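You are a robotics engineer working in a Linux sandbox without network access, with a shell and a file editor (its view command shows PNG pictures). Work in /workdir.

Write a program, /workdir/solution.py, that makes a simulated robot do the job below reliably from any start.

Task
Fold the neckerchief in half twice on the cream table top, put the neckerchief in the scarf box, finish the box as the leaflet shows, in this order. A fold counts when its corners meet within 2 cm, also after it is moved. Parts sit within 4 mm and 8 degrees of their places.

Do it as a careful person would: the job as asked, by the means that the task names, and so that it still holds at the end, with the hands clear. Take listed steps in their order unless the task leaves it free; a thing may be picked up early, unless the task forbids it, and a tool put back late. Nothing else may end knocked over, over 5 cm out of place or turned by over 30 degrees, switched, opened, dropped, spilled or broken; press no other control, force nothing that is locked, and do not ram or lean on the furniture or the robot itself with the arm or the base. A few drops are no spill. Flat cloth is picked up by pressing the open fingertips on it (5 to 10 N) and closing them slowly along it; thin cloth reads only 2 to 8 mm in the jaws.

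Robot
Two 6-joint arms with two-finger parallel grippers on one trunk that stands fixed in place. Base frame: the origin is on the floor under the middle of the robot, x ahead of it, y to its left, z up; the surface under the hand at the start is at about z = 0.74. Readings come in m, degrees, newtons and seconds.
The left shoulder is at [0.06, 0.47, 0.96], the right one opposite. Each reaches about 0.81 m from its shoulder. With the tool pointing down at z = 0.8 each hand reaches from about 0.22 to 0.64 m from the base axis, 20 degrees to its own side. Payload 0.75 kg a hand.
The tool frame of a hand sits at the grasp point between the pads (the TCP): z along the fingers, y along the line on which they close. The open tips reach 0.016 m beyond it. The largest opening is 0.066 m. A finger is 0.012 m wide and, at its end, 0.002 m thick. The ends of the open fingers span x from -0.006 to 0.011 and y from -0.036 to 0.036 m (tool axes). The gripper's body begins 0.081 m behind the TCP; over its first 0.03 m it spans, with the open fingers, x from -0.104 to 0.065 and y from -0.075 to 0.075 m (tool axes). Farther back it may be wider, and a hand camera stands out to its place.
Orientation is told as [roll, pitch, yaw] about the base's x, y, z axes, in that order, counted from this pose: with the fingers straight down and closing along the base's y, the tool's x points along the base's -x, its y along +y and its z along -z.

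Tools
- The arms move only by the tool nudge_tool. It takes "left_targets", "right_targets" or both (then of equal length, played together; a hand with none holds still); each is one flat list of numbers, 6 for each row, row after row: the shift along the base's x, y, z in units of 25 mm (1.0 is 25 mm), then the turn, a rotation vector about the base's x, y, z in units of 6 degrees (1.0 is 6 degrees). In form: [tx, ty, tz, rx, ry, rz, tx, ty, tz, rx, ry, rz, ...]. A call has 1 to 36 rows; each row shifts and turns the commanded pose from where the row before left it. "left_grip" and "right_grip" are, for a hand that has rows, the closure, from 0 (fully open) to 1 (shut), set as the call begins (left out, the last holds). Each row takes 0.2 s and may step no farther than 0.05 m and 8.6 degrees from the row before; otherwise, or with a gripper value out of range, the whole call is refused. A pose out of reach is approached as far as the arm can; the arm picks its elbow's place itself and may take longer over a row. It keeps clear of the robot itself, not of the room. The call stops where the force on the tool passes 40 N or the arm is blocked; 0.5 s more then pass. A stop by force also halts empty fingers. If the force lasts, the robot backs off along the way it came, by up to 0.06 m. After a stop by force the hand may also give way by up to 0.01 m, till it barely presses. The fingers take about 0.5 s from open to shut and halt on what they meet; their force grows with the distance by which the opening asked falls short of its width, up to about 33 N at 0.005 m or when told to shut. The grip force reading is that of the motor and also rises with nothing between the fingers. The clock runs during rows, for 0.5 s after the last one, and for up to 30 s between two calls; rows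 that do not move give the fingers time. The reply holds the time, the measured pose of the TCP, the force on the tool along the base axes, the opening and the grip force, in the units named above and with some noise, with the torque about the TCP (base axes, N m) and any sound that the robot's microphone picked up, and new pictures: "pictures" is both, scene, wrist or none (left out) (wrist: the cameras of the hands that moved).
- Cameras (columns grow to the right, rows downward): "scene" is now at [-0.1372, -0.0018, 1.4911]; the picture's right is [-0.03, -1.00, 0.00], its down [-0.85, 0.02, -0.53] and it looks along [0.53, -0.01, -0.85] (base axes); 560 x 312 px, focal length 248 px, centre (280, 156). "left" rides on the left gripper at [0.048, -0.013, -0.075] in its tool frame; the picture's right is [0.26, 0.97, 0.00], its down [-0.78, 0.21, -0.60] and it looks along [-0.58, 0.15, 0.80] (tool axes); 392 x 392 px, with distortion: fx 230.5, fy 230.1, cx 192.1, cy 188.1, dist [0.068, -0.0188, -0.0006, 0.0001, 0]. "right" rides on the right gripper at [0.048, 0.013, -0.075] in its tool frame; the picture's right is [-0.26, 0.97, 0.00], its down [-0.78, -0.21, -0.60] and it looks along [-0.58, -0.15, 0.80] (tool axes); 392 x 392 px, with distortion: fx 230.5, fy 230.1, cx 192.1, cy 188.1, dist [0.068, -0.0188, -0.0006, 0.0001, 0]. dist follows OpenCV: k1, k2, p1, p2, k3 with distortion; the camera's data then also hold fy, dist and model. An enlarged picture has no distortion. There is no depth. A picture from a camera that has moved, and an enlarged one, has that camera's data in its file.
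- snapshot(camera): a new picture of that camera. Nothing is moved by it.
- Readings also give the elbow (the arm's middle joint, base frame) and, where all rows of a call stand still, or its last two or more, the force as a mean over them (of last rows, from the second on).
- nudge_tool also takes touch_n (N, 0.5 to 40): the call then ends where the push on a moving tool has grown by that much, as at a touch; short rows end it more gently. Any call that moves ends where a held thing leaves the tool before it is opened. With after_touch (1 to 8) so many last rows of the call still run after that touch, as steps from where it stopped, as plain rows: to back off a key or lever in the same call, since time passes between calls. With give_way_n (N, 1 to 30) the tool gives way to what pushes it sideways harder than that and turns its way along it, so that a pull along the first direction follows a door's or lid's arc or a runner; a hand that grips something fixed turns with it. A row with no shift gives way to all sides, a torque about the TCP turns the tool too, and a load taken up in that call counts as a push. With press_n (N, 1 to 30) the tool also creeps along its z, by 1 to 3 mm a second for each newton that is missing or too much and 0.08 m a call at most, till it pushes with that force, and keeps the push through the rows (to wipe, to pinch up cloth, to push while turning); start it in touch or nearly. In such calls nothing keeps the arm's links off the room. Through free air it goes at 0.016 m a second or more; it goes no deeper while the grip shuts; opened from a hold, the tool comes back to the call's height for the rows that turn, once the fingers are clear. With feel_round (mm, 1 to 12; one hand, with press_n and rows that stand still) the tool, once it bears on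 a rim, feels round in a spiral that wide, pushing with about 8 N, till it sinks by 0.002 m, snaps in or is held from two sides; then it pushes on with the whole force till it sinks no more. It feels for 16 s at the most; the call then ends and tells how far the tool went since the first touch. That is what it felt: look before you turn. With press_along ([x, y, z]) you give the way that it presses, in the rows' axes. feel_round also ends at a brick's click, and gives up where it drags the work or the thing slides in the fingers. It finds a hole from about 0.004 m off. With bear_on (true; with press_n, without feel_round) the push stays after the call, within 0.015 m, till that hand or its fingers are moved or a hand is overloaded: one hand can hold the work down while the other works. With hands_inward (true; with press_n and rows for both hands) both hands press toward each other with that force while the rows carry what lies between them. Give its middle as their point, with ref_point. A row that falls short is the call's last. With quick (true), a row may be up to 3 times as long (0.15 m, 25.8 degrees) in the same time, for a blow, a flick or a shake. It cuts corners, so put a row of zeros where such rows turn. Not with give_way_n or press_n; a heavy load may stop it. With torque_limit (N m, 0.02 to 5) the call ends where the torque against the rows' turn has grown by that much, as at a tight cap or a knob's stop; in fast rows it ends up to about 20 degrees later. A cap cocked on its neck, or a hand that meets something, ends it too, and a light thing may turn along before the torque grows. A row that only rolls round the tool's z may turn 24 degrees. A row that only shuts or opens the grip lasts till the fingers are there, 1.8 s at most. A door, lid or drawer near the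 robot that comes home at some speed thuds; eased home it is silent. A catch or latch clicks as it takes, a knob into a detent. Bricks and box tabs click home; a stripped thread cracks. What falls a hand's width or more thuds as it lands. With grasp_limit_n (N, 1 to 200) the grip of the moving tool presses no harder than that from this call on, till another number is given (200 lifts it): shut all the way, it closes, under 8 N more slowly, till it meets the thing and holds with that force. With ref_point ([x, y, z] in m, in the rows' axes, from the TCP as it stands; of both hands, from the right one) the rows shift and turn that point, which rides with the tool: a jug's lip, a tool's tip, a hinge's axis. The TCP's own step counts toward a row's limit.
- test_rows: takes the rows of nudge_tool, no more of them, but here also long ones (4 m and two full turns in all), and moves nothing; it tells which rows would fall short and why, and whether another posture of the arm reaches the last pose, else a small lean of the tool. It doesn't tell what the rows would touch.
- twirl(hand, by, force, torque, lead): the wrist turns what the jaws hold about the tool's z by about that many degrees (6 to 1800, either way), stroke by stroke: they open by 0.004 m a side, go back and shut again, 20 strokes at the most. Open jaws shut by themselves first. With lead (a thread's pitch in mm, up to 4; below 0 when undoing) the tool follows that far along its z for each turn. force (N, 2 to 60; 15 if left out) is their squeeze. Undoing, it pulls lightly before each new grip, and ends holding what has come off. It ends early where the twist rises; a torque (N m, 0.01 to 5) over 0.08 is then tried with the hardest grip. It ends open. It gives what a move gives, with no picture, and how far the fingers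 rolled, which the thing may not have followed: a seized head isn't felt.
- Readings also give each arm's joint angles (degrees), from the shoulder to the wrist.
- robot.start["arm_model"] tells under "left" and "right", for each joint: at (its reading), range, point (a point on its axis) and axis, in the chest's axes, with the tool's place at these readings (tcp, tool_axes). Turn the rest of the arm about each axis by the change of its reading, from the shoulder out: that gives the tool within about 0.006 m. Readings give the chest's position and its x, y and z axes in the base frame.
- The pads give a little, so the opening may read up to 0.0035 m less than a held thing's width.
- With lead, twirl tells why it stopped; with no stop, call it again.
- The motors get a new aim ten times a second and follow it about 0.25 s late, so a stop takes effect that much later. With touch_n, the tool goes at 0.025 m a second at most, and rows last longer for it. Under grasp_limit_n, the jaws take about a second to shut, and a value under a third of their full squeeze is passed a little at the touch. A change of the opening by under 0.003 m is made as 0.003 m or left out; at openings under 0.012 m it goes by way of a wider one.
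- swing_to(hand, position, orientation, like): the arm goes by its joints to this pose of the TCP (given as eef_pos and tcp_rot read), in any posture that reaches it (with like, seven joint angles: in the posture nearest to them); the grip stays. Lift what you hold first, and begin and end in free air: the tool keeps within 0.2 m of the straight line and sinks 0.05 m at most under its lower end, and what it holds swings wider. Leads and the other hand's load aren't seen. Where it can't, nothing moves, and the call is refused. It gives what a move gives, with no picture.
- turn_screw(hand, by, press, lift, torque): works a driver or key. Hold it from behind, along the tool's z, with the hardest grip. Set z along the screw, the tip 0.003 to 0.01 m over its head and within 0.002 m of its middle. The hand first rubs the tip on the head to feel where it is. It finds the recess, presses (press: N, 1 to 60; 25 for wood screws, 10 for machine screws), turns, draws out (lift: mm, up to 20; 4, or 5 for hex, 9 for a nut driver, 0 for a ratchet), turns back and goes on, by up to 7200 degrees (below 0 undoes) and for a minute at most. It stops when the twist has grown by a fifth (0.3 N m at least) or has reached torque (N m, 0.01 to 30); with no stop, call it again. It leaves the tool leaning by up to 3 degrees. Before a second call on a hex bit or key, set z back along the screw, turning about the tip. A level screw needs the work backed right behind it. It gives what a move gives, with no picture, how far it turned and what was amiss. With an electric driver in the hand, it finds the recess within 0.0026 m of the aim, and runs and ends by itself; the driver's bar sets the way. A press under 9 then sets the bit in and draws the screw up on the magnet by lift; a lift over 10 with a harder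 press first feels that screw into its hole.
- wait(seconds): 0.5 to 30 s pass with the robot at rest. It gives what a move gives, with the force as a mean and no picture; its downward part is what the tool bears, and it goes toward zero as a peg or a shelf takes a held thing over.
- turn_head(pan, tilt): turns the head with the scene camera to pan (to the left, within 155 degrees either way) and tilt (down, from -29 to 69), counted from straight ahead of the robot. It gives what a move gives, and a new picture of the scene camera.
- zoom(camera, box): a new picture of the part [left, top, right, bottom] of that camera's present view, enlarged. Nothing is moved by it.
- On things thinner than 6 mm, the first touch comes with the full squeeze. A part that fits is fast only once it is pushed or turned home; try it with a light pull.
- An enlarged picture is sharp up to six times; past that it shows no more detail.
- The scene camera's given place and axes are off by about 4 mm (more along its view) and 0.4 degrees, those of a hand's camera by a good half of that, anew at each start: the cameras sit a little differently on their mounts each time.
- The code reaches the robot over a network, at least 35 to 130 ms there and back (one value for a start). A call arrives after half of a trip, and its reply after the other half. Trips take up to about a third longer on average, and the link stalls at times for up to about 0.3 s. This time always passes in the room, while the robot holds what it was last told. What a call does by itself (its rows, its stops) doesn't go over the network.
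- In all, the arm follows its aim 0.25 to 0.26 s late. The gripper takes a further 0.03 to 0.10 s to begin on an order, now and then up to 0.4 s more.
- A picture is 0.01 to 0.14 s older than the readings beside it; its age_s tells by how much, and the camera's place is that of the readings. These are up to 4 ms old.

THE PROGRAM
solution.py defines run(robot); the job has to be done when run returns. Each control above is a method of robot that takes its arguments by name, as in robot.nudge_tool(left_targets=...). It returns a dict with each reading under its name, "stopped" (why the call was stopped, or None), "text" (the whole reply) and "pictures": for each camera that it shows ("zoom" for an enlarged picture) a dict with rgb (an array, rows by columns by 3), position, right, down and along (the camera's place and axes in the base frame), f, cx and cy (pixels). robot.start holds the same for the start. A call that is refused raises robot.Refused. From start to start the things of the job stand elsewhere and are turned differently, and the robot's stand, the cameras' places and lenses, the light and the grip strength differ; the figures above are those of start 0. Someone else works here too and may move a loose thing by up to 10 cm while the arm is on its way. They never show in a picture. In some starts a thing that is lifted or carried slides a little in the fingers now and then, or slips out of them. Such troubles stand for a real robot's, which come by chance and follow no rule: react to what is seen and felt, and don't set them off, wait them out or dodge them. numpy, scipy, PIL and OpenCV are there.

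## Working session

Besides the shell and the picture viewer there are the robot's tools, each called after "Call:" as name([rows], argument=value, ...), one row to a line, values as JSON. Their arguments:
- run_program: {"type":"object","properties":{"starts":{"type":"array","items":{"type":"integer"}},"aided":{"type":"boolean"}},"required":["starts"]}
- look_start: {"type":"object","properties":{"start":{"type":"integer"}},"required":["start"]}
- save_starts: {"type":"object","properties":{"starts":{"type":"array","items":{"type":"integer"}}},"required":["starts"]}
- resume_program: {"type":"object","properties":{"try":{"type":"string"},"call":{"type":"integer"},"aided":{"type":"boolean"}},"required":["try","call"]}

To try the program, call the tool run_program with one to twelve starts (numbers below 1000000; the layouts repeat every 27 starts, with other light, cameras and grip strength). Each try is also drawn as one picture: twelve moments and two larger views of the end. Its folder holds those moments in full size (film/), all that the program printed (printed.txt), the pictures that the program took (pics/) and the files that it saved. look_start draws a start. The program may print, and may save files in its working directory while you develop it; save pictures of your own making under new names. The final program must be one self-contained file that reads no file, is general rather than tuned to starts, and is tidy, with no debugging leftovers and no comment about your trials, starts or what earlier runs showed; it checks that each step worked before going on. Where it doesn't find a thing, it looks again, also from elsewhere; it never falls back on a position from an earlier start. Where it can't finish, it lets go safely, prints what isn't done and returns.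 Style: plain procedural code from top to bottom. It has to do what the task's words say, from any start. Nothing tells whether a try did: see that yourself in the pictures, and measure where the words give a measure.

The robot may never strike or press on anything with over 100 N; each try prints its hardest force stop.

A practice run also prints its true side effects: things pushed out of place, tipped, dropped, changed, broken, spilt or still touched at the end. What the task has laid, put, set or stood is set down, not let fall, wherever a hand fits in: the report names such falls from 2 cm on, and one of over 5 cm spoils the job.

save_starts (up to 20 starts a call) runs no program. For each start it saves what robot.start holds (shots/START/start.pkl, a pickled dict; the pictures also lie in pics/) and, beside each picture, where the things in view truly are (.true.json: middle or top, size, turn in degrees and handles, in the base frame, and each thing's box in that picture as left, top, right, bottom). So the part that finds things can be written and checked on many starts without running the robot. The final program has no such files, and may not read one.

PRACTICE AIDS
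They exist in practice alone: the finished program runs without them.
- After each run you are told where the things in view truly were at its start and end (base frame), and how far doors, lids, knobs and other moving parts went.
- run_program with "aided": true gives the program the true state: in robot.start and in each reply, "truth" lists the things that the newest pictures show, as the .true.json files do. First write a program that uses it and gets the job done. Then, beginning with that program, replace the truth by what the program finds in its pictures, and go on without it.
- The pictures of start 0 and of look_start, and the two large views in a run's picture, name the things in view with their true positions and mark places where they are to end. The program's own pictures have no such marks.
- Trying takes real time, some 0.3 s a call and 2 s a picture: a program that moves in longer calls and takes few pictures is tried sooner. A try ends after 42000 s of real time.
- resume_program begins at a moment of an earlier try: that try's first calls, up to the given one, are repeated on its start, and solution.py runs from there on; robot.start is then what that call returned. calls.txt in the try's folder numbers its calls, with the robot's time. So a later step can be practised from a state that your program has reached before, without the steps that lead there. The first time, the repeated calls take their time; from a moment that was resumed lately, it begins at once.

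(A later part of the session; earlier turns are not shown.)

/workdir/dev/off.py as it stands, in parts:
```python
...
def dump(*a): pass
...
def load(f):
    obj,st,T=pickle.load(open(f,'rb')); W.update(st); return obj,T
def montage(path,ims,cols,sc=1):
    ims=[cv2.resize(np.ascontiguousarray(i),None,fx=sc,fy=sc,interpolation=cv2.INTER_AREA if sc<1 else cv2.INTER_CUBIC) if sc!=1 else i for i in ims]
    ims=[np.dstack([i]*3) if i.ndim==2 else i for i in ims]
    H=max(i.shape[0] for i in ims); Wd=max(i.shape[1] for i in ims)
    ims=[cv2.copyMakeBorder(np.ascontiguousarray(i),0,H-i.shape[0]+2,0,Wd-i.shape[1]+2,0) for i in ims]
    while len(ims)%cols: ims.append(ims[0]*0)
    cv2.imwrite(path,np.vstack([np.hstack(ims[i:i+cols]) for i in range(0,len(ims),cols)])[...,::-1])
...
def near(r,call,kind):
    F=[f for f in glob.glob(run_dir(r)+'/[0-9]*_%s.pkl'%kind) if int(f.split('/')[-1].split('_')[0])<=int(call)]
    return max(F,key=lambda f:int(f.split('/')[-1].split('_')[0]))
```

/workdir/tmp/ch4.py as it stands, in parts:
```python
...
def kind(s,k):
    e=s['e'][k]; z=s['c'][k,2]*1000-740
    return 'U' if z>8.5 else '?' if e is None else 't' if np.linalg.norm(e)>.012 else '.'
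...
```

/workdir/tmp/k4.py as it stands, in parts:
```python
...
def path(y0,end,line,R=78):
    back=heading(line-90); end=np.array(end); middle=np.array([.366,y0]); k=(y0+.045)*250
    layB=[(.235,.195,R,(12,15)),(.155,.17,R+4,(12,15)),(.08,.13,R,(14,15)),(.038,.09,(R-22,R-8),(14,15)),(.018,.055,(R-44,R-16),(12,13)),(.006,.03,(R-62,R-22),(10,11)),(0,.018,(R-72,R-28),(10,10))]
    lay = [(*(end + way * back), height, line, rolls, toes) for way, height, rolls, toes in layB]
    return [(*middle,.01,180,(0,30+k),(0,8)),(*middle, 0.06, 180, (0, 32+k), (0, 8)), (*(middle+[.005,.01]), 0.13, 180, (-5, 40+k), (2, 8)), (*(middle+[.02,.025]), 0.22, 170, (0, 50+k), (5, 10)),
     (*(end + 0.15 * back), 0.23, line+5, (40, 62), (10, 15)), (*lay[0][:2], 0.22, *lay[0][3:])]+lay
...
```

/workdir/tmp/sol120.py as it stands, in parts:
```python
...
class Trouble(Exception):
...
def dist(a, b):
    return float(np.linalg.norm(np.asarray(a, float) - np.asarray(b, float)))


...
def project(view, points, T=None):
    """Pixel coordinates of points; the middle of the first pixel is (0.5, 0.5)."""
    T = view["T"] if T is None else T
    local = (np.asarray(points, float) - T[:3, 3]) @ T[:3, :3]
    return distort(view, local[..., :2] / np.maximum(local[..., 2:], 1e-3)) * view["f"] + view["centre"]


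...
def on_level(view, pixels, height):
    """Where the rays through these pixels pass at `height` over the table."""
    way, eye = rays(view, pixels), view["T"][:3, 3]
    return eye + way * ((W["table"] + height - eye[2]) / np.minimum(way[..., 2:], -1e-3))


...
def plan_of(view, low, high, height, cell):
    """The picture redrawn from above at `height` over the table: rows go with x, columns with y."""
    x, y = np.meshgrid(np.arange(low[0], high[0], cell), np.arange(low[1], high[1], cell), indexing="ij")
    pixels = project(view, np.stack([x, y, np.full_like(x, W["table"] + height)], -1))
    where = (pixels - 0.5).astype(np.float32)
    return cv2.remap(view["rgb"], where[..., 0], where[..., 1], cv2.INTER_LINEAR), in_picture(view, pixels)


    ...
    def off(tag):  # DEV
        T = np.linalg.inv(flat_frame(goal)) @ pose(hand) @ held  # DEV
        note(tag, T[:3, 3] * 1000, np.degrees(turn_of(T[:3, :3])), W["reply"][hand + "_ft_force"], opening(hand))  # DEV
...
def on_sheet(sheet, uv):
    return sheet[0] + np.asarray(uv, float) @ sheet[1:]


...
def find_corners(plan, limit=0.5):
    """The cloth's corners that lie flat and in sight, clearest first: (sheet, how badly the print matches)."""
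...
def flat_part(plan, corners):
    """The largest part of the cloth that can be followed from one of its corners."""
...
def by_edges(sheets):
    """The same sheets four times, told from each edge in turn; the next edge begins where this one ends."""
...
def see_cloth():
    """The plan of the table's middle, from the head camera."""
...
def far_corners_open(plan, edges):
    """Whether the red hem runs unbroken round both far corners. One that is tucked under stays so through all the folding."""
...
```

```bash
cd /workdir
cat > tmp/ch5.py <<'EOF'
import sys,pickle,numpy as np
rows=[]
for run in sys.argv[1:]:
  for S in pickle.load(open('/workdir/tmp/corners_%s.pkl'%run,'rb')):
    for i,s in enumerate(S):
        if s['step']=='first_fold' and .42<s['open']<.6:
            f=S[i-1]['c']*1000-[0,0,740]; o=s['c']*1000-[0,0,740]; far=np.argsort(-f[:,0])[:2]; A,D=far[np.argsort(f[far,1])]; C,B=[k for k in np.argsort(f[:,1]) if k not in far]
            t='%-7s%4d %s'%(s['r'],s['call'],'A' if A%2 else 'D')
            for a,b,sg in((A,C,1),(D,B,-1)): e=o[a]-o[b]; t+=' | z%2d>%2d (%2d) in %3d %3d'%(f[a,2],o[a,2],o[b,2],-e[0],sg*e[1])
            j=i+1
            while j<len(S) and S[j]['step']=='second_fold' and S[j]['open']>.36: j+=1
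            if j<len(S) and S[j]['step']=='second_fold':
                q=S[j]['c']*1000-[0,0,740]; m=(q[B]+q[C])/2; d=max((np.linalg.norm(q[a]-q[b]),n) for a,b,n in((A,B,'AB'),(A,C,'AC'),(A,D,'AD'),(B,C,'BC'),(B,D,'BD'),(C,D,'CD')))
                d2=max(np.linalg.norm((q[a]-q[b])[:2]) for a in range(4) for b in range(4))
                t+=' || A %2d z%2d D %2d z%2d BC %2d max %2d %s xy %2d'%(np.linalg.norm((q[A]-q[C])[:2]),q[A,2],np.linalg.norm((q[D]-q[B])[:2]),q[D,2],np.linalg.norm(q[B]-q[C]),*d,d2)
            rows.append((A%2,o[A if A%2 else D,2],t))
for r in sorted(rows): print(r[2])
EOF
python3 tmp/ch5.py 117 118 119 122
```

```text
118_44  299 D | z 7> 7 ( 6) in  13  -3 | z 1> 1 ( 1) in  29  18 || A  8 z 1 D 31 z 4 BC 12 max 31 BD xy 31
119_33  311 D | z 5> 8 ( 1) in   6  13 | z 1> 1 ( 1) in  40 -22
117_0   248 D | z 3> 7 ( 1) in   7  -2 | z 1> 2 ( 3) in  18   8 || A  2 z 1 D 19 z 4 BC  5 max 19 BD xy 19
117_20  486 D | z 9> 9 ( 5) in  13   0 | z 1> 2 ( 1) in  28  14 || A  9 z 1 D 25 z 5 BC  2 max 25 BD xy 25
117_3   286 D | z11>11 ( 4) in  16  -1 | z 1> 2 ( 2) in  16   7 || A 22 z 1 D 15 z 4 BC 33 max 35 CD xy 35
118_46  356 D | z 1> 5 ( 1) in   6   1 | z 1> 2 ( 1) in  14   1 || A 30 z 1 D 31 z 6 BC  5 max 35 CD xy 35
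122_55  354 D | z 2> 6 ( 1) in  14  -1 | z 1> 2 ( 2) in  12   9
122_61  403 D | z 7> 5 ( 5) in  15   1 | z 1> 2 ( 1) in  12   0 || A  6 z 1 D 11 z 4 BC  7 max 11 BD xy 11
122_63  515 D | z 2> 2 (13) in  10 -13 | z 1> 2 ( 1) in  13   7
117_7   265 D | z 1> 4 ( 1) in  14   0 | z 2> 3 ( 1) in  15   5
117_7   568 D | z 1> 2 ( 1) in  13  -2 | z 1> 3 ( 2) in  10  10
118_39  496 D | z 1> 2 ( 1) in  14  -2 | z 2> 3 ( 5) in  12   6 || A 11 z 1 D 20 z 5 BC  6 max 22 CD xy 22
122_57  381 D | z 2> 4 ( 1) in   9  -3 | z 1> 3 ( 6) in  13   7
122_63  743 D | z 3>10 ( 5) in  12  -4 | z 1> 3 ( 6) in  17  10
122_66  464 D | z 5> 5 ( 1) in   5   1 | z 1> 3 ( 1) in   5   0 || A  1 z 1 D 14 z 5 BC  4 max 14 BD xy 14
117_18  525 D | z 1> 5 ( 1) in  13  -1 | z 2> 4 ( 2) in  11   7 || A  6 z 1 D  9 z 5 BC 38 max 38 BC xy 38
117_4   290 D | z 1> 1 ( 1) in  -5   3 | z 1> 4 ( 1) in  16   0
118_42  226 D | z 1> 1 ( 1) in  11   0 | z 1> 4 ( 1) in  15   7
119_29  556 D | z 6> 8 ( 1) in  13  -7 | z 2> 4 ( 1) in  12   5
122_59  263 D | z 1> 1 ( 1) in  19  -9 | z 1> 4 ( 1) in  12   7 || A  3 z 3 D 20 z 6 BC  4 max 20 CD xy 20
119_34  276 D | z 1> 1 ( 1) in  -5 -22 | z 3> 6 ( 1) in  10   3 || A 20 z 1 D 33 z 6 BC 24 max 34 AD xy 34
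119_45  266 D | z15>18 ( 1) in -12 -33 | z 1> 6 ( 1) in  14   8
122_63  239 D | z 1> 5 ( 8) in  12  -7 | z 5> 6 ( 1) in  14   9
118_38  482 D | z 8>19 (18) in   9  -6 | z 2> 7 ( 1) in  14   8
118_51  208 D | z 1> 2 ( 1) in  13  -5 | z 5> 7 ( 1) in  10  11 || A 10 z 1 D 44 z 8 BC  5 max 44 BD xy 44
118_51  487 D | z 1> 4 ( 1) in  11  -1 | z 5>10 ( 1) in   8   8 || A  7 z 1 D 14 z11 BC  4 max 17 BD xy 14
118_43  264 D | z 1> 1 ( 1) in  10  -2 | z 8>11 ( 1) in  12   8 || A  9 z 1 D 16 z12 BC  3 max 22 CD xy 19
119_34  643 D | z 2> 3 ( 1) in   7  -8 | z10>11 ( 2) in  25  23
117_8   339 D | z 1> 5 ( 1) in  14  -1 | z 6>12 ( 2) in  12   6 || A 27 z 1 D 14 z12 BC  7 max 27 AC xy 27
118_53  538 D | z 1>12 ( 1) in  14  -2 | z 1>12 ( 7) in  21  22
119_35  299 D | z 2> 3 ( 1) in   9   1 | z11>12 ( 1) in  27  21
119_35  619 D | z 3> 7 ( 7) in  12  -5 | z11>12 ( 4) in   8   8 || A  5 z 1 D 13 z17 BC  6 max 20 CD xy 13
122_65  671 D | z 3>16 ( 7) in   1  -3 | z11>13 ( 1) in  27  23
118_53  682 D | z 1> 3 ( 1) in  14  -2 | z14>14 ( 3) in  19  12
122_40  377 D | z 1> 3 ( 1) in  12   3 | z11>14 ( 1) in  16  12
122_57  551 D | z 9>17 ( 8) in  16   0 | z11>14 ( 1) in  16   6
118_53  273 D | z 1> 1 ( 1) in  11  -2 | z14>15 ( 5) in  20  15 || A 15 z 1 D 26 z17 BC  9 max 33 AD xy 29
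119_48  344 D | z 7>10 ( 1) in  15  -2 | z12>15 ( 1) in  21  20
117_6   446 D | z 1> 1 ( 1) in  10  -1 | z17>18 ( 1) in  34  22 || A  9 z 1 D 39 z20 BC  3 max 43 BD xy 39
117_10  293 D | z 1> 2 ( 1) in  13  -3 | z16>21 ( 5) in  20   8 || A 23 z 1 D 28 z24 BC  6 max 35 CD xy 28
117_6   336 D | z 1> 1 ( 1) in   9  -3 | z25>25 ( 1) in  24  20
118_38  687 A | z 1> 1 ( 1) in  32  39 | z 4> 6 ( 1) in  12  -3
118_51  380 A | z 1> 1 ( 1) in -27  14 | z 1> 5 ( 1) in   3 -15
117_3   573 A | z 1> 2 ( 1) in  13   6 | z 1> 4 (11) in  10  -6
117_5   341 A | z 1> 2 ( 1) in  10  25 | z 1> 1 ( 1) in  11  -1
117_5   400 A | z 1> 2 ( 1) in   9  20 | z 1> 4 ( 1) in   8   1
118_43  521 A | z 1> 2 ( 1) in   9   3 | z 3> 7 ( 1) in  12  -1 || A 20 z 1 D 26 z 6 BC  5 max 28 CD xy 28
118_52  387 A | z 1> 2 ( 1) in  10   6 | z 1> 2 ( 1) in  10  -1 || A  8 z 1 D  5 z 3 BC  9 max 12 AB xy 12
122_55  691 A | z 1> 2 ( 1) in  14   3 | z 7>30 ( 1) in  -4 -23
117_3   444 A | z 1> 3 ( 1) in  14   4 | z 1> 9 ( 7) in  -5 -17
118_46  249 A | z 2> 3 ( 1) in  13  12 | z 1> 6 ( 7) in  28  -9
119_27  312 A | z 1> 3 ( 1) in  13  13 | z 2> 4 ( 1) in  11 -10 || A 39 z 1 D  6 z 4 BC 56 max 76 AB xy 76
119_29  361 A | z 1> 3 ( 1) in   9  11 | z 1> 2 ( 1) in  10  -2 || A 11 z 1 D  6 z 5 BC 33 max 33 CD xy 33
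119_33  422 A | z 1> 3 ( 1) in  10   5 | z 1> 6 ( 6) in  -8 -17 || A 11 z 1 D 20 z11 BC 19 max 20 BD xy 20
122_61  608 A | z 1> 3 ( 1) in  11   2 | z14>10 (10) in   9   1 || A 15 z 1 D  2 z16 BC 12 max 18 AD xy 15
122_66  266 A | z 1> 3 ( 1) in  11   7 | z 1> 3 ( 1) in   8  -1 || A 22 z 1 D 14 z 5 BC  4 max 25 AB xy 25
118_38  252 A | z 2> 4 ( 1) in  13  11 | z17>15 (13) in   6 -10 || A 21 z 0 D  3 z18 BC 18 max 22 AD xy 21
122_59  466 A | z 1> 4 ( 1) in  12   4 | z 1> 4 ( 1) in  10   1 || A 10 z 1 D  2 z 4 BC 14 max 15 CD xy 15
117_4   416 A | z 1> 5 ( 7) in   9   6 | z 9>15 ( 1) in  12   1 || A 11 z 1 D  1 z16 BC 10 max 18 CD xy 11
118_36  613 A | z 4> 5 ( 1) in  16   7 | z 1> 4 ( 1) in  17  -2 || A 15 z 1 D 10 z 3 BC 30 max 30 BC xy 30
119_31  242 A | z 3> 5 ( 1) in  14   3 | z 3> 6 ( 1) in  15  -5 || A  9 z 1 D  2 z 6 BC  7 max 14 AB xy 14
119_45  417 A | z 1> 5 ( 1) in  11   3 | z 4> 5 ( 1) in   7  -1 || A 18 z 1 D  2 z 7 BC  9 max 18 AC xy 18
122_63  341 A | z 4> 5 ( 3) in  11   2 | z 1> 6 ( 7) in  10  -1 || A 12 z 1 D  8 z 5 BC 11 max 19 AB xy 19
117_13  308 A | z 3> 6 ( 1) in  14   7 | z 1> 4 ( 4) in   8  -2 || A  7 z 1 D  2 z 6 BC  8 max 10 CD xy 10
118_28  446 A | z 1> 6 ( 1) in  12  10 | z 5> 9 (11) in   6   0 || A 32 z 0 D  2 z12 BC 11 max 32 AC xy 32
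118_39  718 A | z 1> 6 ( 2) in  13   5 | z 1> 2 ( 1) in   6   2
122_63  610 A | z 1> 6 ( 2) in  11   6 | z 1>13 (14) in  12 -10
117_22  408 A | z 2> 7 ( 7) in  10   2 | z 1> 2 ( 1) in  12  -7 || A 13 z 1 D  2 z 3 BC  3 max 13 AC xy 13
118_39  292 A | z 1> 7 ( 1) in  13   8 | z 1> 2 ( 1) in  11   8 || A 30 z 1 D 19 z 4 BC  5 max 30 AC xy 30
119_37  661 A | z 2> 7 ( 1) in  14   4 | z 1> 6 (11) in   7  -5
119_37  257 A | z 6> 8 ( 1) in  14   5 | z 1> 9 ( 1) in   6  -1
119_50  253 A | z 5> 8 ( 1) in  14   9 | z 1> 5 ( 1) in   6  -4 || A 12 z 1 D 18 z 3 BC 18 max 18 BC xy 18
117_20  304 A | z 6> 9 ( 7) in   8   4 | z 1> 8 ( 1) in   9 -10
118_28  303 A | z 7> 9 ( 4) in  21   9 | z 1> 4 ( 1) in   8  -1
122_40  256 A | z 6> 9 ( 1) in  16   8 | z 1> 1 ( 1) in   8  -3
122_65  240 A | z 4> 9 ( 7) in  13   6 | z 1> 1 ( 1) in  10   0
118_41  331 A | z10>11 ( 4) in  15   9 | z 4> 5 (12) in   6  -8 || A 10 z 1 D 18 z10 BC 26 max 26 BC xy 22
119_34  487 A | z 9>11 ( 1) in  25  24 | z 1> 3 ( 1) in  12  -1
122_54  598 A | z10>11 ( 1) in  16   6 | z 1>10 ( 1) in   6 -10
117_8   488 A | z 1>13 ( 2) in  28  18 | z 1> 1 ( 1) in  17  -5
119_33  713 A | z12>13 ( 3) in -25  26 | z 1> 1 ( 1) in   9 -20
119_48  485 A | z12>14 ( 1) in  21  13 | z 1> 6 ( 1) in   8   1 || A 35 z 1 D  7 z 6 BC  9 max 35 AC xy 35
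118_36  506 A | z12>15 ( 1) in  13  15 | z 2> 2 ( 1) in   7   3
118_46  548 A | z14>16 ( 2) in  -1  15 | z 1>11 ( 9) in  11  -6
122_47  494 A | z16>17 ( 3) in   7  13 | z 4> 6 ( 8) in  12  -4
122_47  379 A | z16>19 ( 1) in  11  11 | z 2> 6 (12) in   7  -7
118_36  354 A | z15>21 ( 4) in  16  20 | z 1> 1 ( 1) in  13  -4
122_49  542 A | z22>22 ( 1) in  30  16 | z 5> 6 ( 4) in  12  -2
```

```bash
cd /workdir
cat > tmp/ch6.py <<'EOF'
import sys,pickle,numpy as np
exec(open('/workdir/tmp/ch4.py').read().split('G={}')[0])
def cs(l): return np.array([float(x) for x in l.split('[')[1].split(']')[0].split()]).reshape(4,3)*1000-[0,0,740]
for run in sys.argv[1:]:
  for S in pickle.load(open('/workdir/tmp/corners_%s.pkl'%run,'rb')):
    ever=[0]*4
    for i,s in enumerate(S):
        for k in range(4): ever[k]+=len(s['H'][k])
        if s['open']>.8 and s['step'].startswith('spread'):
            ks=[k for k in np.argsort(-s['c'][:,0])[:2] if k%2 and not ever[k]]
            if ks and kind(s,ks[0])!='.':
                k=ks[0]; out=[]
                for l in open('/workdir/runs/%s/log.txt'%s['r'].replace('_','_start')):
                    p=l.split()
                    if len(p)>3 and p[2] in('STATE','TRAILED','hang0','LAID') and p[3]!='MEET' and S[i-1]['call']<=int(p[1][1:])<=s['call']: out.append('%s%s(%d %d %d)'%(p[2][0],p[1],*cs(l)[k]))
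                print(s['r'],i,k,kind(s,k),None if s['e'][k] is None else (s['e'][k]*1000).round(),' '.join(out[-7:])); break
EOF
python3 tmp/ch6.py 117 118 119 122; cat tmp/tr.py
```

```text
117_4 1 3 ? None S#108(509 177 1) T#125(473 85 0) T#153(498 86 1) h#168(185 10 216) T#171(395 9 3) L#206(560 252 1) S#215(560 252 1)
117_7 8 3 t [ 4. 13.] S#489(624 172 1) S#534(647 168 1)
117_10 2 3 U [10. 10.] T#178(450 -119 1) T#183(466 -106 1) T#204(475 -142 7) h#218(197 41 222) T#221(379 45 1) L#257(555 172 16) S#266(555 171 16)
118_36 1 3 U None h#177(187 96 236) T#180(421 90 1) T#187(520 -143 3) h#201(184 -13 180) T#204(403 -7 1) L#238(565 146 18) S#249(565 146 18)
118_41 1 3 U [9. 6.] S#179(462 -54 1) T#196(494 -71 2) h#211(191 11 143) T#214(318 -7 1) L#255(625 -170 9) S#266(625 -170 9)
118_44 1 3 t [15. 15.] h#171(128 39 220) T#174(378 42 23) T#181(538 138 1) h#196(167 16 182) T#199(338 20 22) L#240(579 187 1) S#263(579 187 1)
118_53 1 3 U [5. 3.] S#173(589 -22 1) T#189(611 -230 45) T#193(591 -229 44) h#207(198 -83 231) T#210(413 -81 1) L#237(619 186 14) S#246(619 186 14)
119_32 10 1 ? None T#383(601 -223 186) T#387(578 -227 191) T#391(616 -199 187) h#406(189 -234 356) T#409(558 -220 12) L#436(563 91 1) S#445(563 91 1)
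119_35 1 3 U [14.  9.] S#146(437 -110 2) T#178(596 -123 56) T#182(637 -194 56) h#196(204 -87 238) T#199(449 -80 1) L#226(617 177 13) S#235(617 177 13)
122_47 3 1 U [2. 6.] S#256(549 -7 1) T#269(483 78 2) h#280(203 56 165) T#283(415 56 1) L#306(606 -115 18) S#315(606 -115 18)
122_49 1 3 t [17. 17.] S#93(528 0 1) T#107(546 -103 1) h#120(155 -91 154) T#123(325 -92 19) L#150(575 -237 1) S#167(575 -237 1)
import sys; sys.path.insert(0,'/workdir/dev')
from off import *
ims=[]
for a in sys.argv[2:]:
    r,calls=a.split(':')
    for c in calls.split(','):
        f=(glob.glob(run_dir(r)+'/%03d_tip.pkl'%int(c))+glob.glob(run_dir(r)+'/%03d_trail.pkl'%int(c))+glob.glob(run_dir(r)+'/%03d_laid.pkl'%int(c))+glob.glob(run_dir(r)+'/%03d_state.pkl'%int(c)))[0]
        o,T=load(f); spot=None
        if isinstance(o,tuple): v,_,spot=o
        else: v=o
        y=cloth_middle(); plan=cloth_plan(v,np.array([.2,y-.3]),np.array([.72,y+.3])); sc=.65
        im=draw_corners(v,plan,[],T,sc)
        if spot is not None: q=(spot[0]-plan['low'])/(.0015/sc); cv2.circle(im,(int(im.shape[1]-1-q[1]),int(im.shape[0]-1-q[0])),4,(0,255,0),2)
        cv2.putText(im,r+' '+c,(3,14),0,.45,(0,0,255),1); ims.append(im)
montage('/workdir/tmp/a.png',ims,int(sys.argv[1]))
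```

```bash
cd /workdir && sed -n '/^706 #385 STEP/,/^830 #448 STEP/p' runs/122_start40/log.txt | cut -c1-130; ls runs/122_start40/*trail.pkl runs/122_start68/*trail.pkl runs/122_start55/*trail.pkl | sed 's/.*start//' | tr '\n' ' '
```

```text
706 #385 STEP spread_from_heap
706 #385 HOLD left corner [0.405 0.132] -95 0 cost 0.2 twist 44
706 #386 quick rows 12 took 5.50 cpu 2.53
711 #386 close look left [-3.028 -0.085] 0.05
715 #390 down [array([-0.575,  0.236,  6.54 ])]
719 #392 pressed [array([-0.111, -0.51 ,  0.431])]
724 #393 stuck [0.0101]
726 #394 pinched [('left', 0.0101)]
728 #395 lifted [0.0021]
735 #396 haul [array([  7., -10.,   6.])] [0.0021]
742 #397 haul [array([-4.,  4., -1.])] [0.0021]
742 #399 TRAILED [0.451 0.11  0.754 0.603 0.205 1.001 0.511 0.203 0.748 0.231 0.093 0.746] 0.3
742 #399 TRAILED MEET [(111, 2, 0), (221, 3, 0)] max 465
742 #399 HOLD right  [0.328 0.069] 63 6 cost 3.0 twist -1
742 #400 quick rows 17 took 7.00 cpu 2.71
749 #400 close look right [-0.294  0.716] 0.00
753 #404 down [array([-1.227, -2.662,  2.665])]
757 #406 pressed [array([0.757, 0.522, 2.07 ])]
762 #407 pinched [('right', 0.0019)]
763 #408 lifted [0.0019]
763 #408 MARK PC 408
771 #409 haul [array([ 4., -4.,  7.]), array([ 8., 12., 21.])] [0.0021, 0.0017]
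771 #410 hang0 [ 0.156 -0.098  0.959  0.176  0.206  1.174  0.152  0.037  0.888  0.163 -0.213  1.115] 0.24
777 #411 haul [array([-11.,   6.,  -6.]), array([-9., -5., -5.])] [0.0021, 0.0017]
777 #413 TRAILED [ 0.384 -0.087  0.741  0.582  0.217  0.792  0.299  0.04   0.746  0.541 -0.209  0.741] 0.53
777 #413 TRAILED MEET [(153, 2, 0), (199, 3, 0)] max 431
782 #415 HOLD right corner [0.331 0.048] -55 0 cost 0.2 twist -43
782 #416 quick rows 12 took 3.10 cpu 0.02
786 #416 close look right [ 1.103 -0.192] 0.00
790 #420 down [array([-0.068, -0.815,  4.876])]
794 #422 pressed [array([0.154, 0.658, 1.192])]
799 #423 pinched [('right', 0.0032)]
801 #424 lifted [0.0023]
806 #425 haul [array([ 11.,   1., -11.]), array([ 3., 14.,  5.])] [0.0021, 0.0021]
815 #433 taut [243.902 256.58  268.209 280.104 292.686 300.882 303.463 300.416]
815 #433 SENSE left 1 1.0 0 {'left': -0.6611884726105188, 'right': np.float64(1.6173999474355014)}
820 #434 haul [array([-0., -2., -7.]), array([-0.,  1., -7.])] [0.0021, 0.0021]
820 #435 quick rows 7 took 2.60 cpu 0.58
822 #435 haul [array([-1.,  1., 15.]), array([ 0.,  0., 18.])] [0.0021, 0.0021]
822 #437 LAID [ 0.628  0.195  0.741  0.249  0.166  0.767  0.249 -0.162  0.76   0.618 -0.171  0.744] 0.92
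822 #437 LAID MEET [(328, 2, 1), (366, 3, 0)] max 521
827 #441 quick rows 9 took 2.40 cpu 0.03
830 #446 MARK look 446
830 #447 NODES 3 48
830 #448 STATE [ 0.628  0.195  0.741  0.243  0.188  0.75   0.24  -0.189  0.75   0.618 -0.171  0.744] 0.96
830 #448 STATE MEET [(366, 3, 0), (377, 2, 1)] max 546
830 #448 TUCKED [ 0.635 -0.194]
830 #448 STEP spread_from_heap
40/177_trail.pkl 40/191_trail.pkl 40/268_trail.pkl 40/283_trail.pkl 40/398_trail.pkl 40/412_trail.pkl 40/461_trail.pkl 40/475_trail.pkl 40/495_trail.pkl 40/509_trail.pkl 40/560_trail.pkl 40/575_trail.pkl 40/624_trail.pkl 40/638_trail.pkl 40/687_trail.pkl 40/701_trail.pkl 55/100_trail.pkl 55/114_trail.pkl 55/130_trail.pkl 55/178_trail.pkl 55/192_trail.pkl 55/262_trail.pkl 55/276_trail.pkl 55/370_trail.pkl 55/384_trail.pkl 55/430_trail.pkl 55/444_trail.pkl 55/489_trail.pkl 55/503_trail.pkl 55/552_trail.pkl 55/566_trail.pkl 55/614_trail.pkl 55/628_trail.pkl 55/711_trail.pkl 55/725_trail.pkl 68/171_trail.pkl 68/185_trail.pkl 68/232_trail.pkl 68/246_trail.pkl 68/267_trail.pkl 68/282_trail.pkl 68/291_trail.pkl 68/305_trail.pkl 68/352_trail.pkl 68/366_trail.pkl 68/412_trail.pkl 68/430_trail.pkl 68/445_trail.pkl 68/450_trail.pkl 68/497_trail.pkl 68/511_trail.pkl 68/558_trail.pkl 68/577_trail.pkl 68/591_trail.pkl 68/636_trail.pkl 68/651_trail.pkl 
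```

```bash
cd /workdir && python3 tmp/tr.py 4 122_40:448,461,475,547 122_68:219,232,246,339 122_68:352,366,400,484 122_55:489,503,540,602
```

```text
(no output)
```

View /workdir/tmp/a.png

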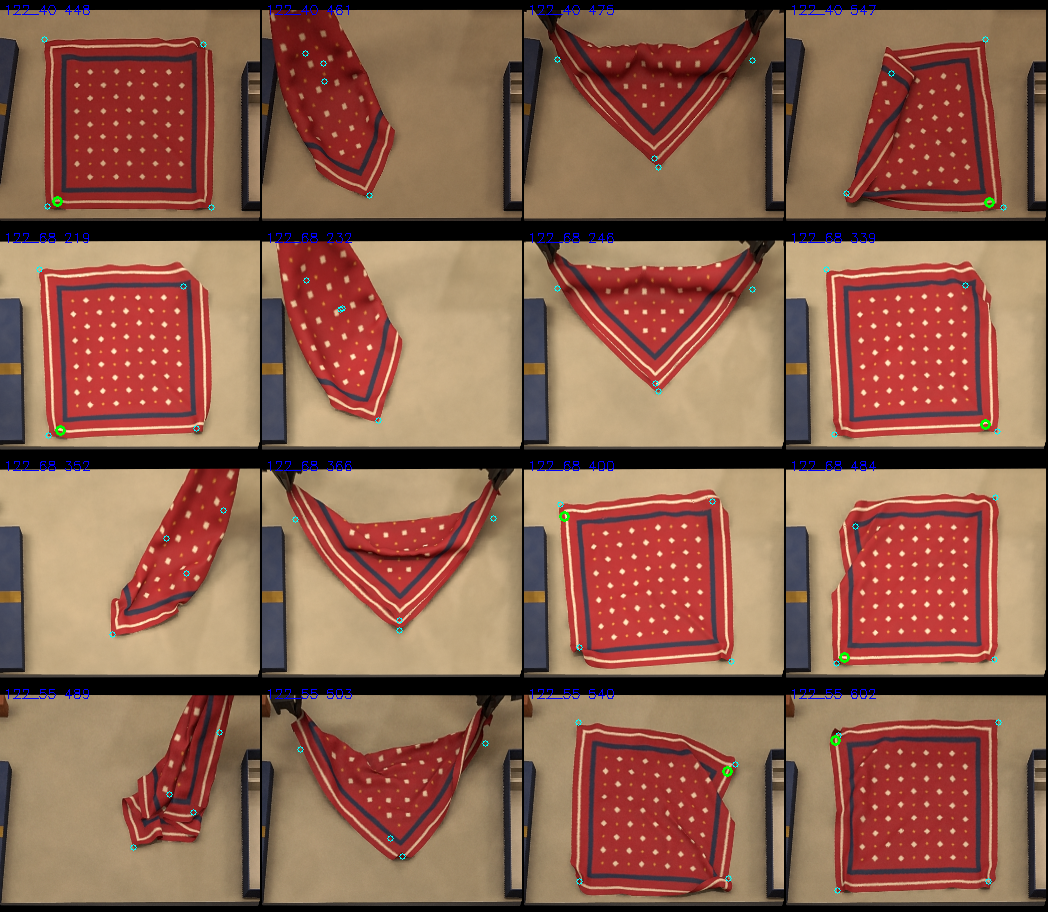

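```bash
cd /workdir && grep -n "PLATE" dev/p*.py | head -3; ls runs/122_start68/film | head -20; python3 -c "
import cv2; im=cv2.imread('runs/122_start68/film.png'); print(im.shape); cv2.imwrite('tmp/a.png',cv2.resize(im,None,fx=.8,fy=.8,interpolation=cv2.INTER_AREA))"
```

```text
dev/p4_gifts.py:5:PLATE = [-0.325, 0.0, 0.0, 0.5, 1.0, 0.11]  # blocks: x, y, yaw, half length, half width, height
dev/p4_gifts.py:25:    blocks = [[PLATE]] + [carton_blocks(name) for name in SHAPES if name not in skipped]
dev/p7_cloth.py:20:    out, blocks = outward(hand, xy), np.vstack([[PLATE], carton_blocks("box"), carton_blocks("lid")])
00_0s.png
01_139s.png
02_399s.png
03_584s.png
04_792s.png
05_924s.png
06_987s.png
07_1115s.png
08_1282s.png
09_1362s.png
10_1417s.png
11_1426s.png
(1000, 1280, 3)
```

View /workdir/tmp/a.png

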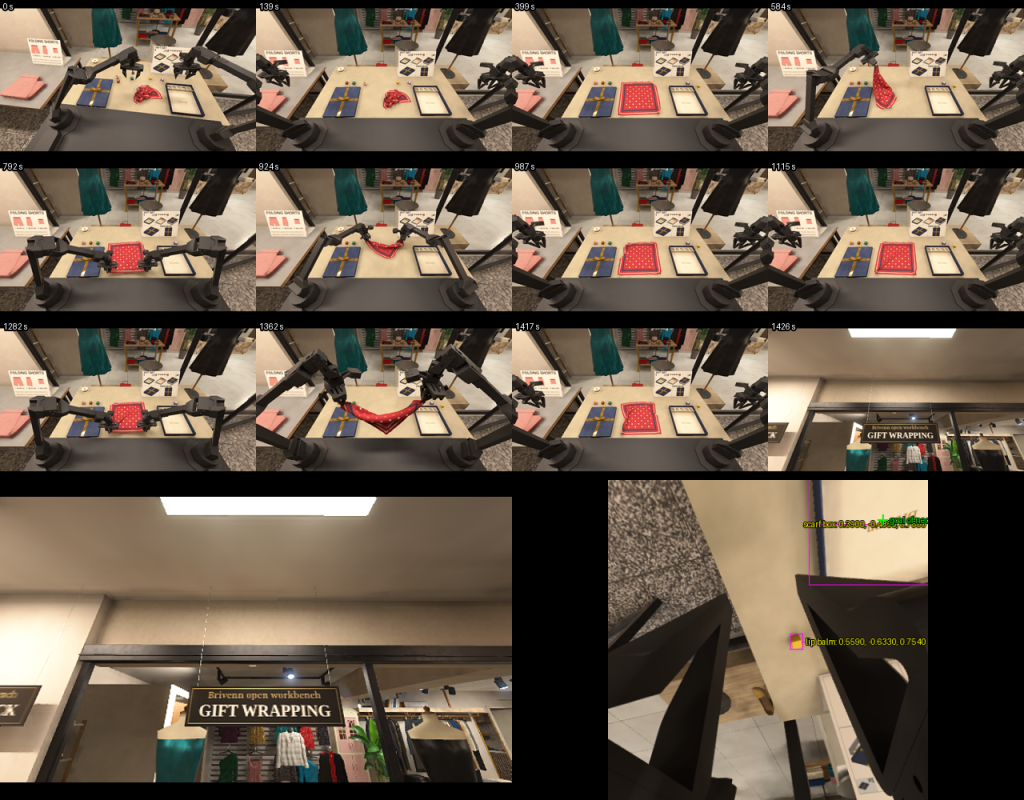

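```bash
cd /workdir && cat > tmp/pl.py <<'EOF'
import glob,numpy as np
for f in sorted(glob.glob('/workdir/runs/*/log.txt')):
    for l in open(f,errors='ignore'):
        if l.count('[')==1 and ']' in l:
            try: c=np.array([float(x) for x in l.split('[')[1].split(']')[0].split()])
            except: continue
            if len(c)==12 and .5<c[2::3].min() and c[2::3].max()<1.5:
                c=c.reshape(4,3)
                for p in c:
                    if p[0]<.2 and p[2]<.85: print(f.split('/')[3],l.split('[')[0],(p*1000-[0,0,740]).round())
EOF
python3 tmp/pl.py | tail -40
```

```text
021_start1 250 #132 flat  [198. 165.   1.]
021_start1 250 #132 flat  [ 193. -192.    1.]
023_start1 251 #134   [198. 165.   1.]
023_start1 251 #134   [ 193. -192.    1.]
028_start1 298 #156 hang  [193. 197.  66.]
028_start1 298 #156 hang  [ 193. -192.   70.]
028_start1 312 #162 hang  [197. 200.  71.]
028_start1 325 #168 hang  [197. 198.  71.]
046_start23 204 #101 pass1  [173. -52. -30.]
104_start15 366 #205 hang1  [192. -80.  39.]
104_start15 479 #275 hang1  [ 198. -167.   88.]
104_start19 355 #189 hang1  [ 195. -125.   52.]
104_start7 910 #482 STATE  [185. 112. -65.]
104_start7 943 #504 STATE  [182. 112. -66.]
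117_start10 983 #497 hang0  [155. 177. 100.]
117_start10 983 #497 hang0  [ 195. -202.   89.]
117_start10 998 #502 hang0  [193. 178. 103.]
117_start10 998 #502 hang0  [ 198. -203.   82.]
117_start18 453 #262 hang0  [165. 156. 104.]
118_start42 897 #433 hang0  [179.  82. 109.]
119_start30 572 #269 hang0  [175. 111.  99.]
119_start30 889 #403 hang0  [171.  87. 104.]
119_start31 359 #208 STATE  [193. -92.   3.]
119_start37 852 #428 hang0  [197.  98. 104.]
119_start48 1361 #732 hang0  [192. 177. 108.]
119_start48 1361 #732 hang0  [ 191. -189.  101.]
122_start55 242 #128 hang0  [ 185. -137.  100.]
122_start59 313 #156 hang0  [ 177. -267.   97.]
122_start59 329 #161 hang0  [ 175. -271.   93.]
122_start59 468 #234 STATE  [ 197. -264.    4.]
122_start59 1384 #706 hang0  [ 120. -195.  104.]
122_start61 359 #177 hang0  [ 142. -170.  103.]
```

```bash
cd /workdir
cat > tmp/hg.py <<'EOF'
import sys,os; os.environ['OMP_NUM_THREADS']=os.environ['OPENBLAS_NUM_THREADS']='1'; sys.path.insert(0,'/workdir/dev')
from off import *
import off; cv2.setNumThreads(1); off.note=lambda *a:0
def one(s):
    v,T=load(near(s['r'],s['call'],'state')); off.look_at=lambda *a:v; plan=see_cloth()
    edges=by_edges(flat_part(plan,[sh for sh,_ in find_corners(plan,.4)]))
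    return dict(s,sheets=edges[0])
if __name__=='__main__':
    from multiprocessing import Pool
    for run in sys.argv[1:]:
        S=[s for S in pickle.load(open('/workdir/tmp/corners_%s.pkl'%run,'rb')) for s in S if s['open']>.8]
        pickle.dump(Pool(2).map(one,S,1),open('/workdir/tmp/flat_%s.pkl'%run,'wb'))
EOF
time python3 tmp/hg.py 118 119 122
cat > tmp/hg2.py <<'EOF'
import sys; sys.path.insert(0,'/workdir/dev')
from off import *
import off; off.note=lambda *a:0
R=[]
for run in sys.argv[1:]:
  for s in pickle.load(open('/workdir/tmp/flat_%s.pkl'%run,'rb')):
    if len(s['sheets'])<35: continue
    v,T=load(near(s['r'],s['call'],'state')); off.look_at=lambda *a:v; plan=see_cloth(); edges=by_edges(s['sheets']); far_corners_open(plan,edges)
    for sheet in sorted((edge[min(edge, key=sum)] for edge in edges), key=lambda sheet: -sheet[0, 0])[:2]:
        k=np.linalg.norm(s['c'][:,:2]-sheet[0],axis=1).argmin(); c=s['c'][k]; e=(c[:2]-sheet[0])@np.linalg.inv(sheet[1:])*1000; z=c[2]*1000-740
        bent=any(dist(b,sheet[0])<.001 for b in plan['bent'])
        m=on_sheet(sheet,(.022,.022)); h=.036; cell=.0008; im=plan_of(v,m-h,m+h,.003,cell)[0][::-1,::-1].copy(); im=np.clip(im.astype(float)*200/np.percentile(im[...,0],90),0,255).astype(np.uint8)[:90,:90].copy()
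        for g,col in((on_level(v,project(v,c),.003),(0,255,255)),(sheet[0],(0,160,0))): q=(g[:2]-m+h)/cell; cv2.circle(im,(int(im.shape[1]-1-q[1]),int(im.shape[0]-1-q[0])),1,col,-1)
        cv2.putText(im,'%s z%d %d,%d'%('eo'[k%2],z,*e),(1,86),0,.33,(255,255,255),1); R.append((bent,z>8.5,np.linalg.norm(e),im))
R.sort(key=lambda r:r[:3]); print(len(R),{(b,u):sum(r[0]==b and r[1]==u for r in R) for b in(0,1) for u in(0,1)})
groups=[[r[3] for r in R if r[0]==b and r[1]==u and (b or u or r[2]>11)] for b,u in((1,0),(1,1),(0,1),(0,0))]
montage('/workdir/tmp/a.png',[im for g in groups for im in g+[g[0]*0]*(-len(g)%14)],14)
EOF
python3 tmp/hg2.py 119 122
```

```text
226 {(0, 0): np.int64(133), (0, 1): np.int64(34), (1, 0): np.int64(49), (1, 1): np.int64(10)}
real	5m45.319s
user	10m31.146s
sys	0m31.528s
```

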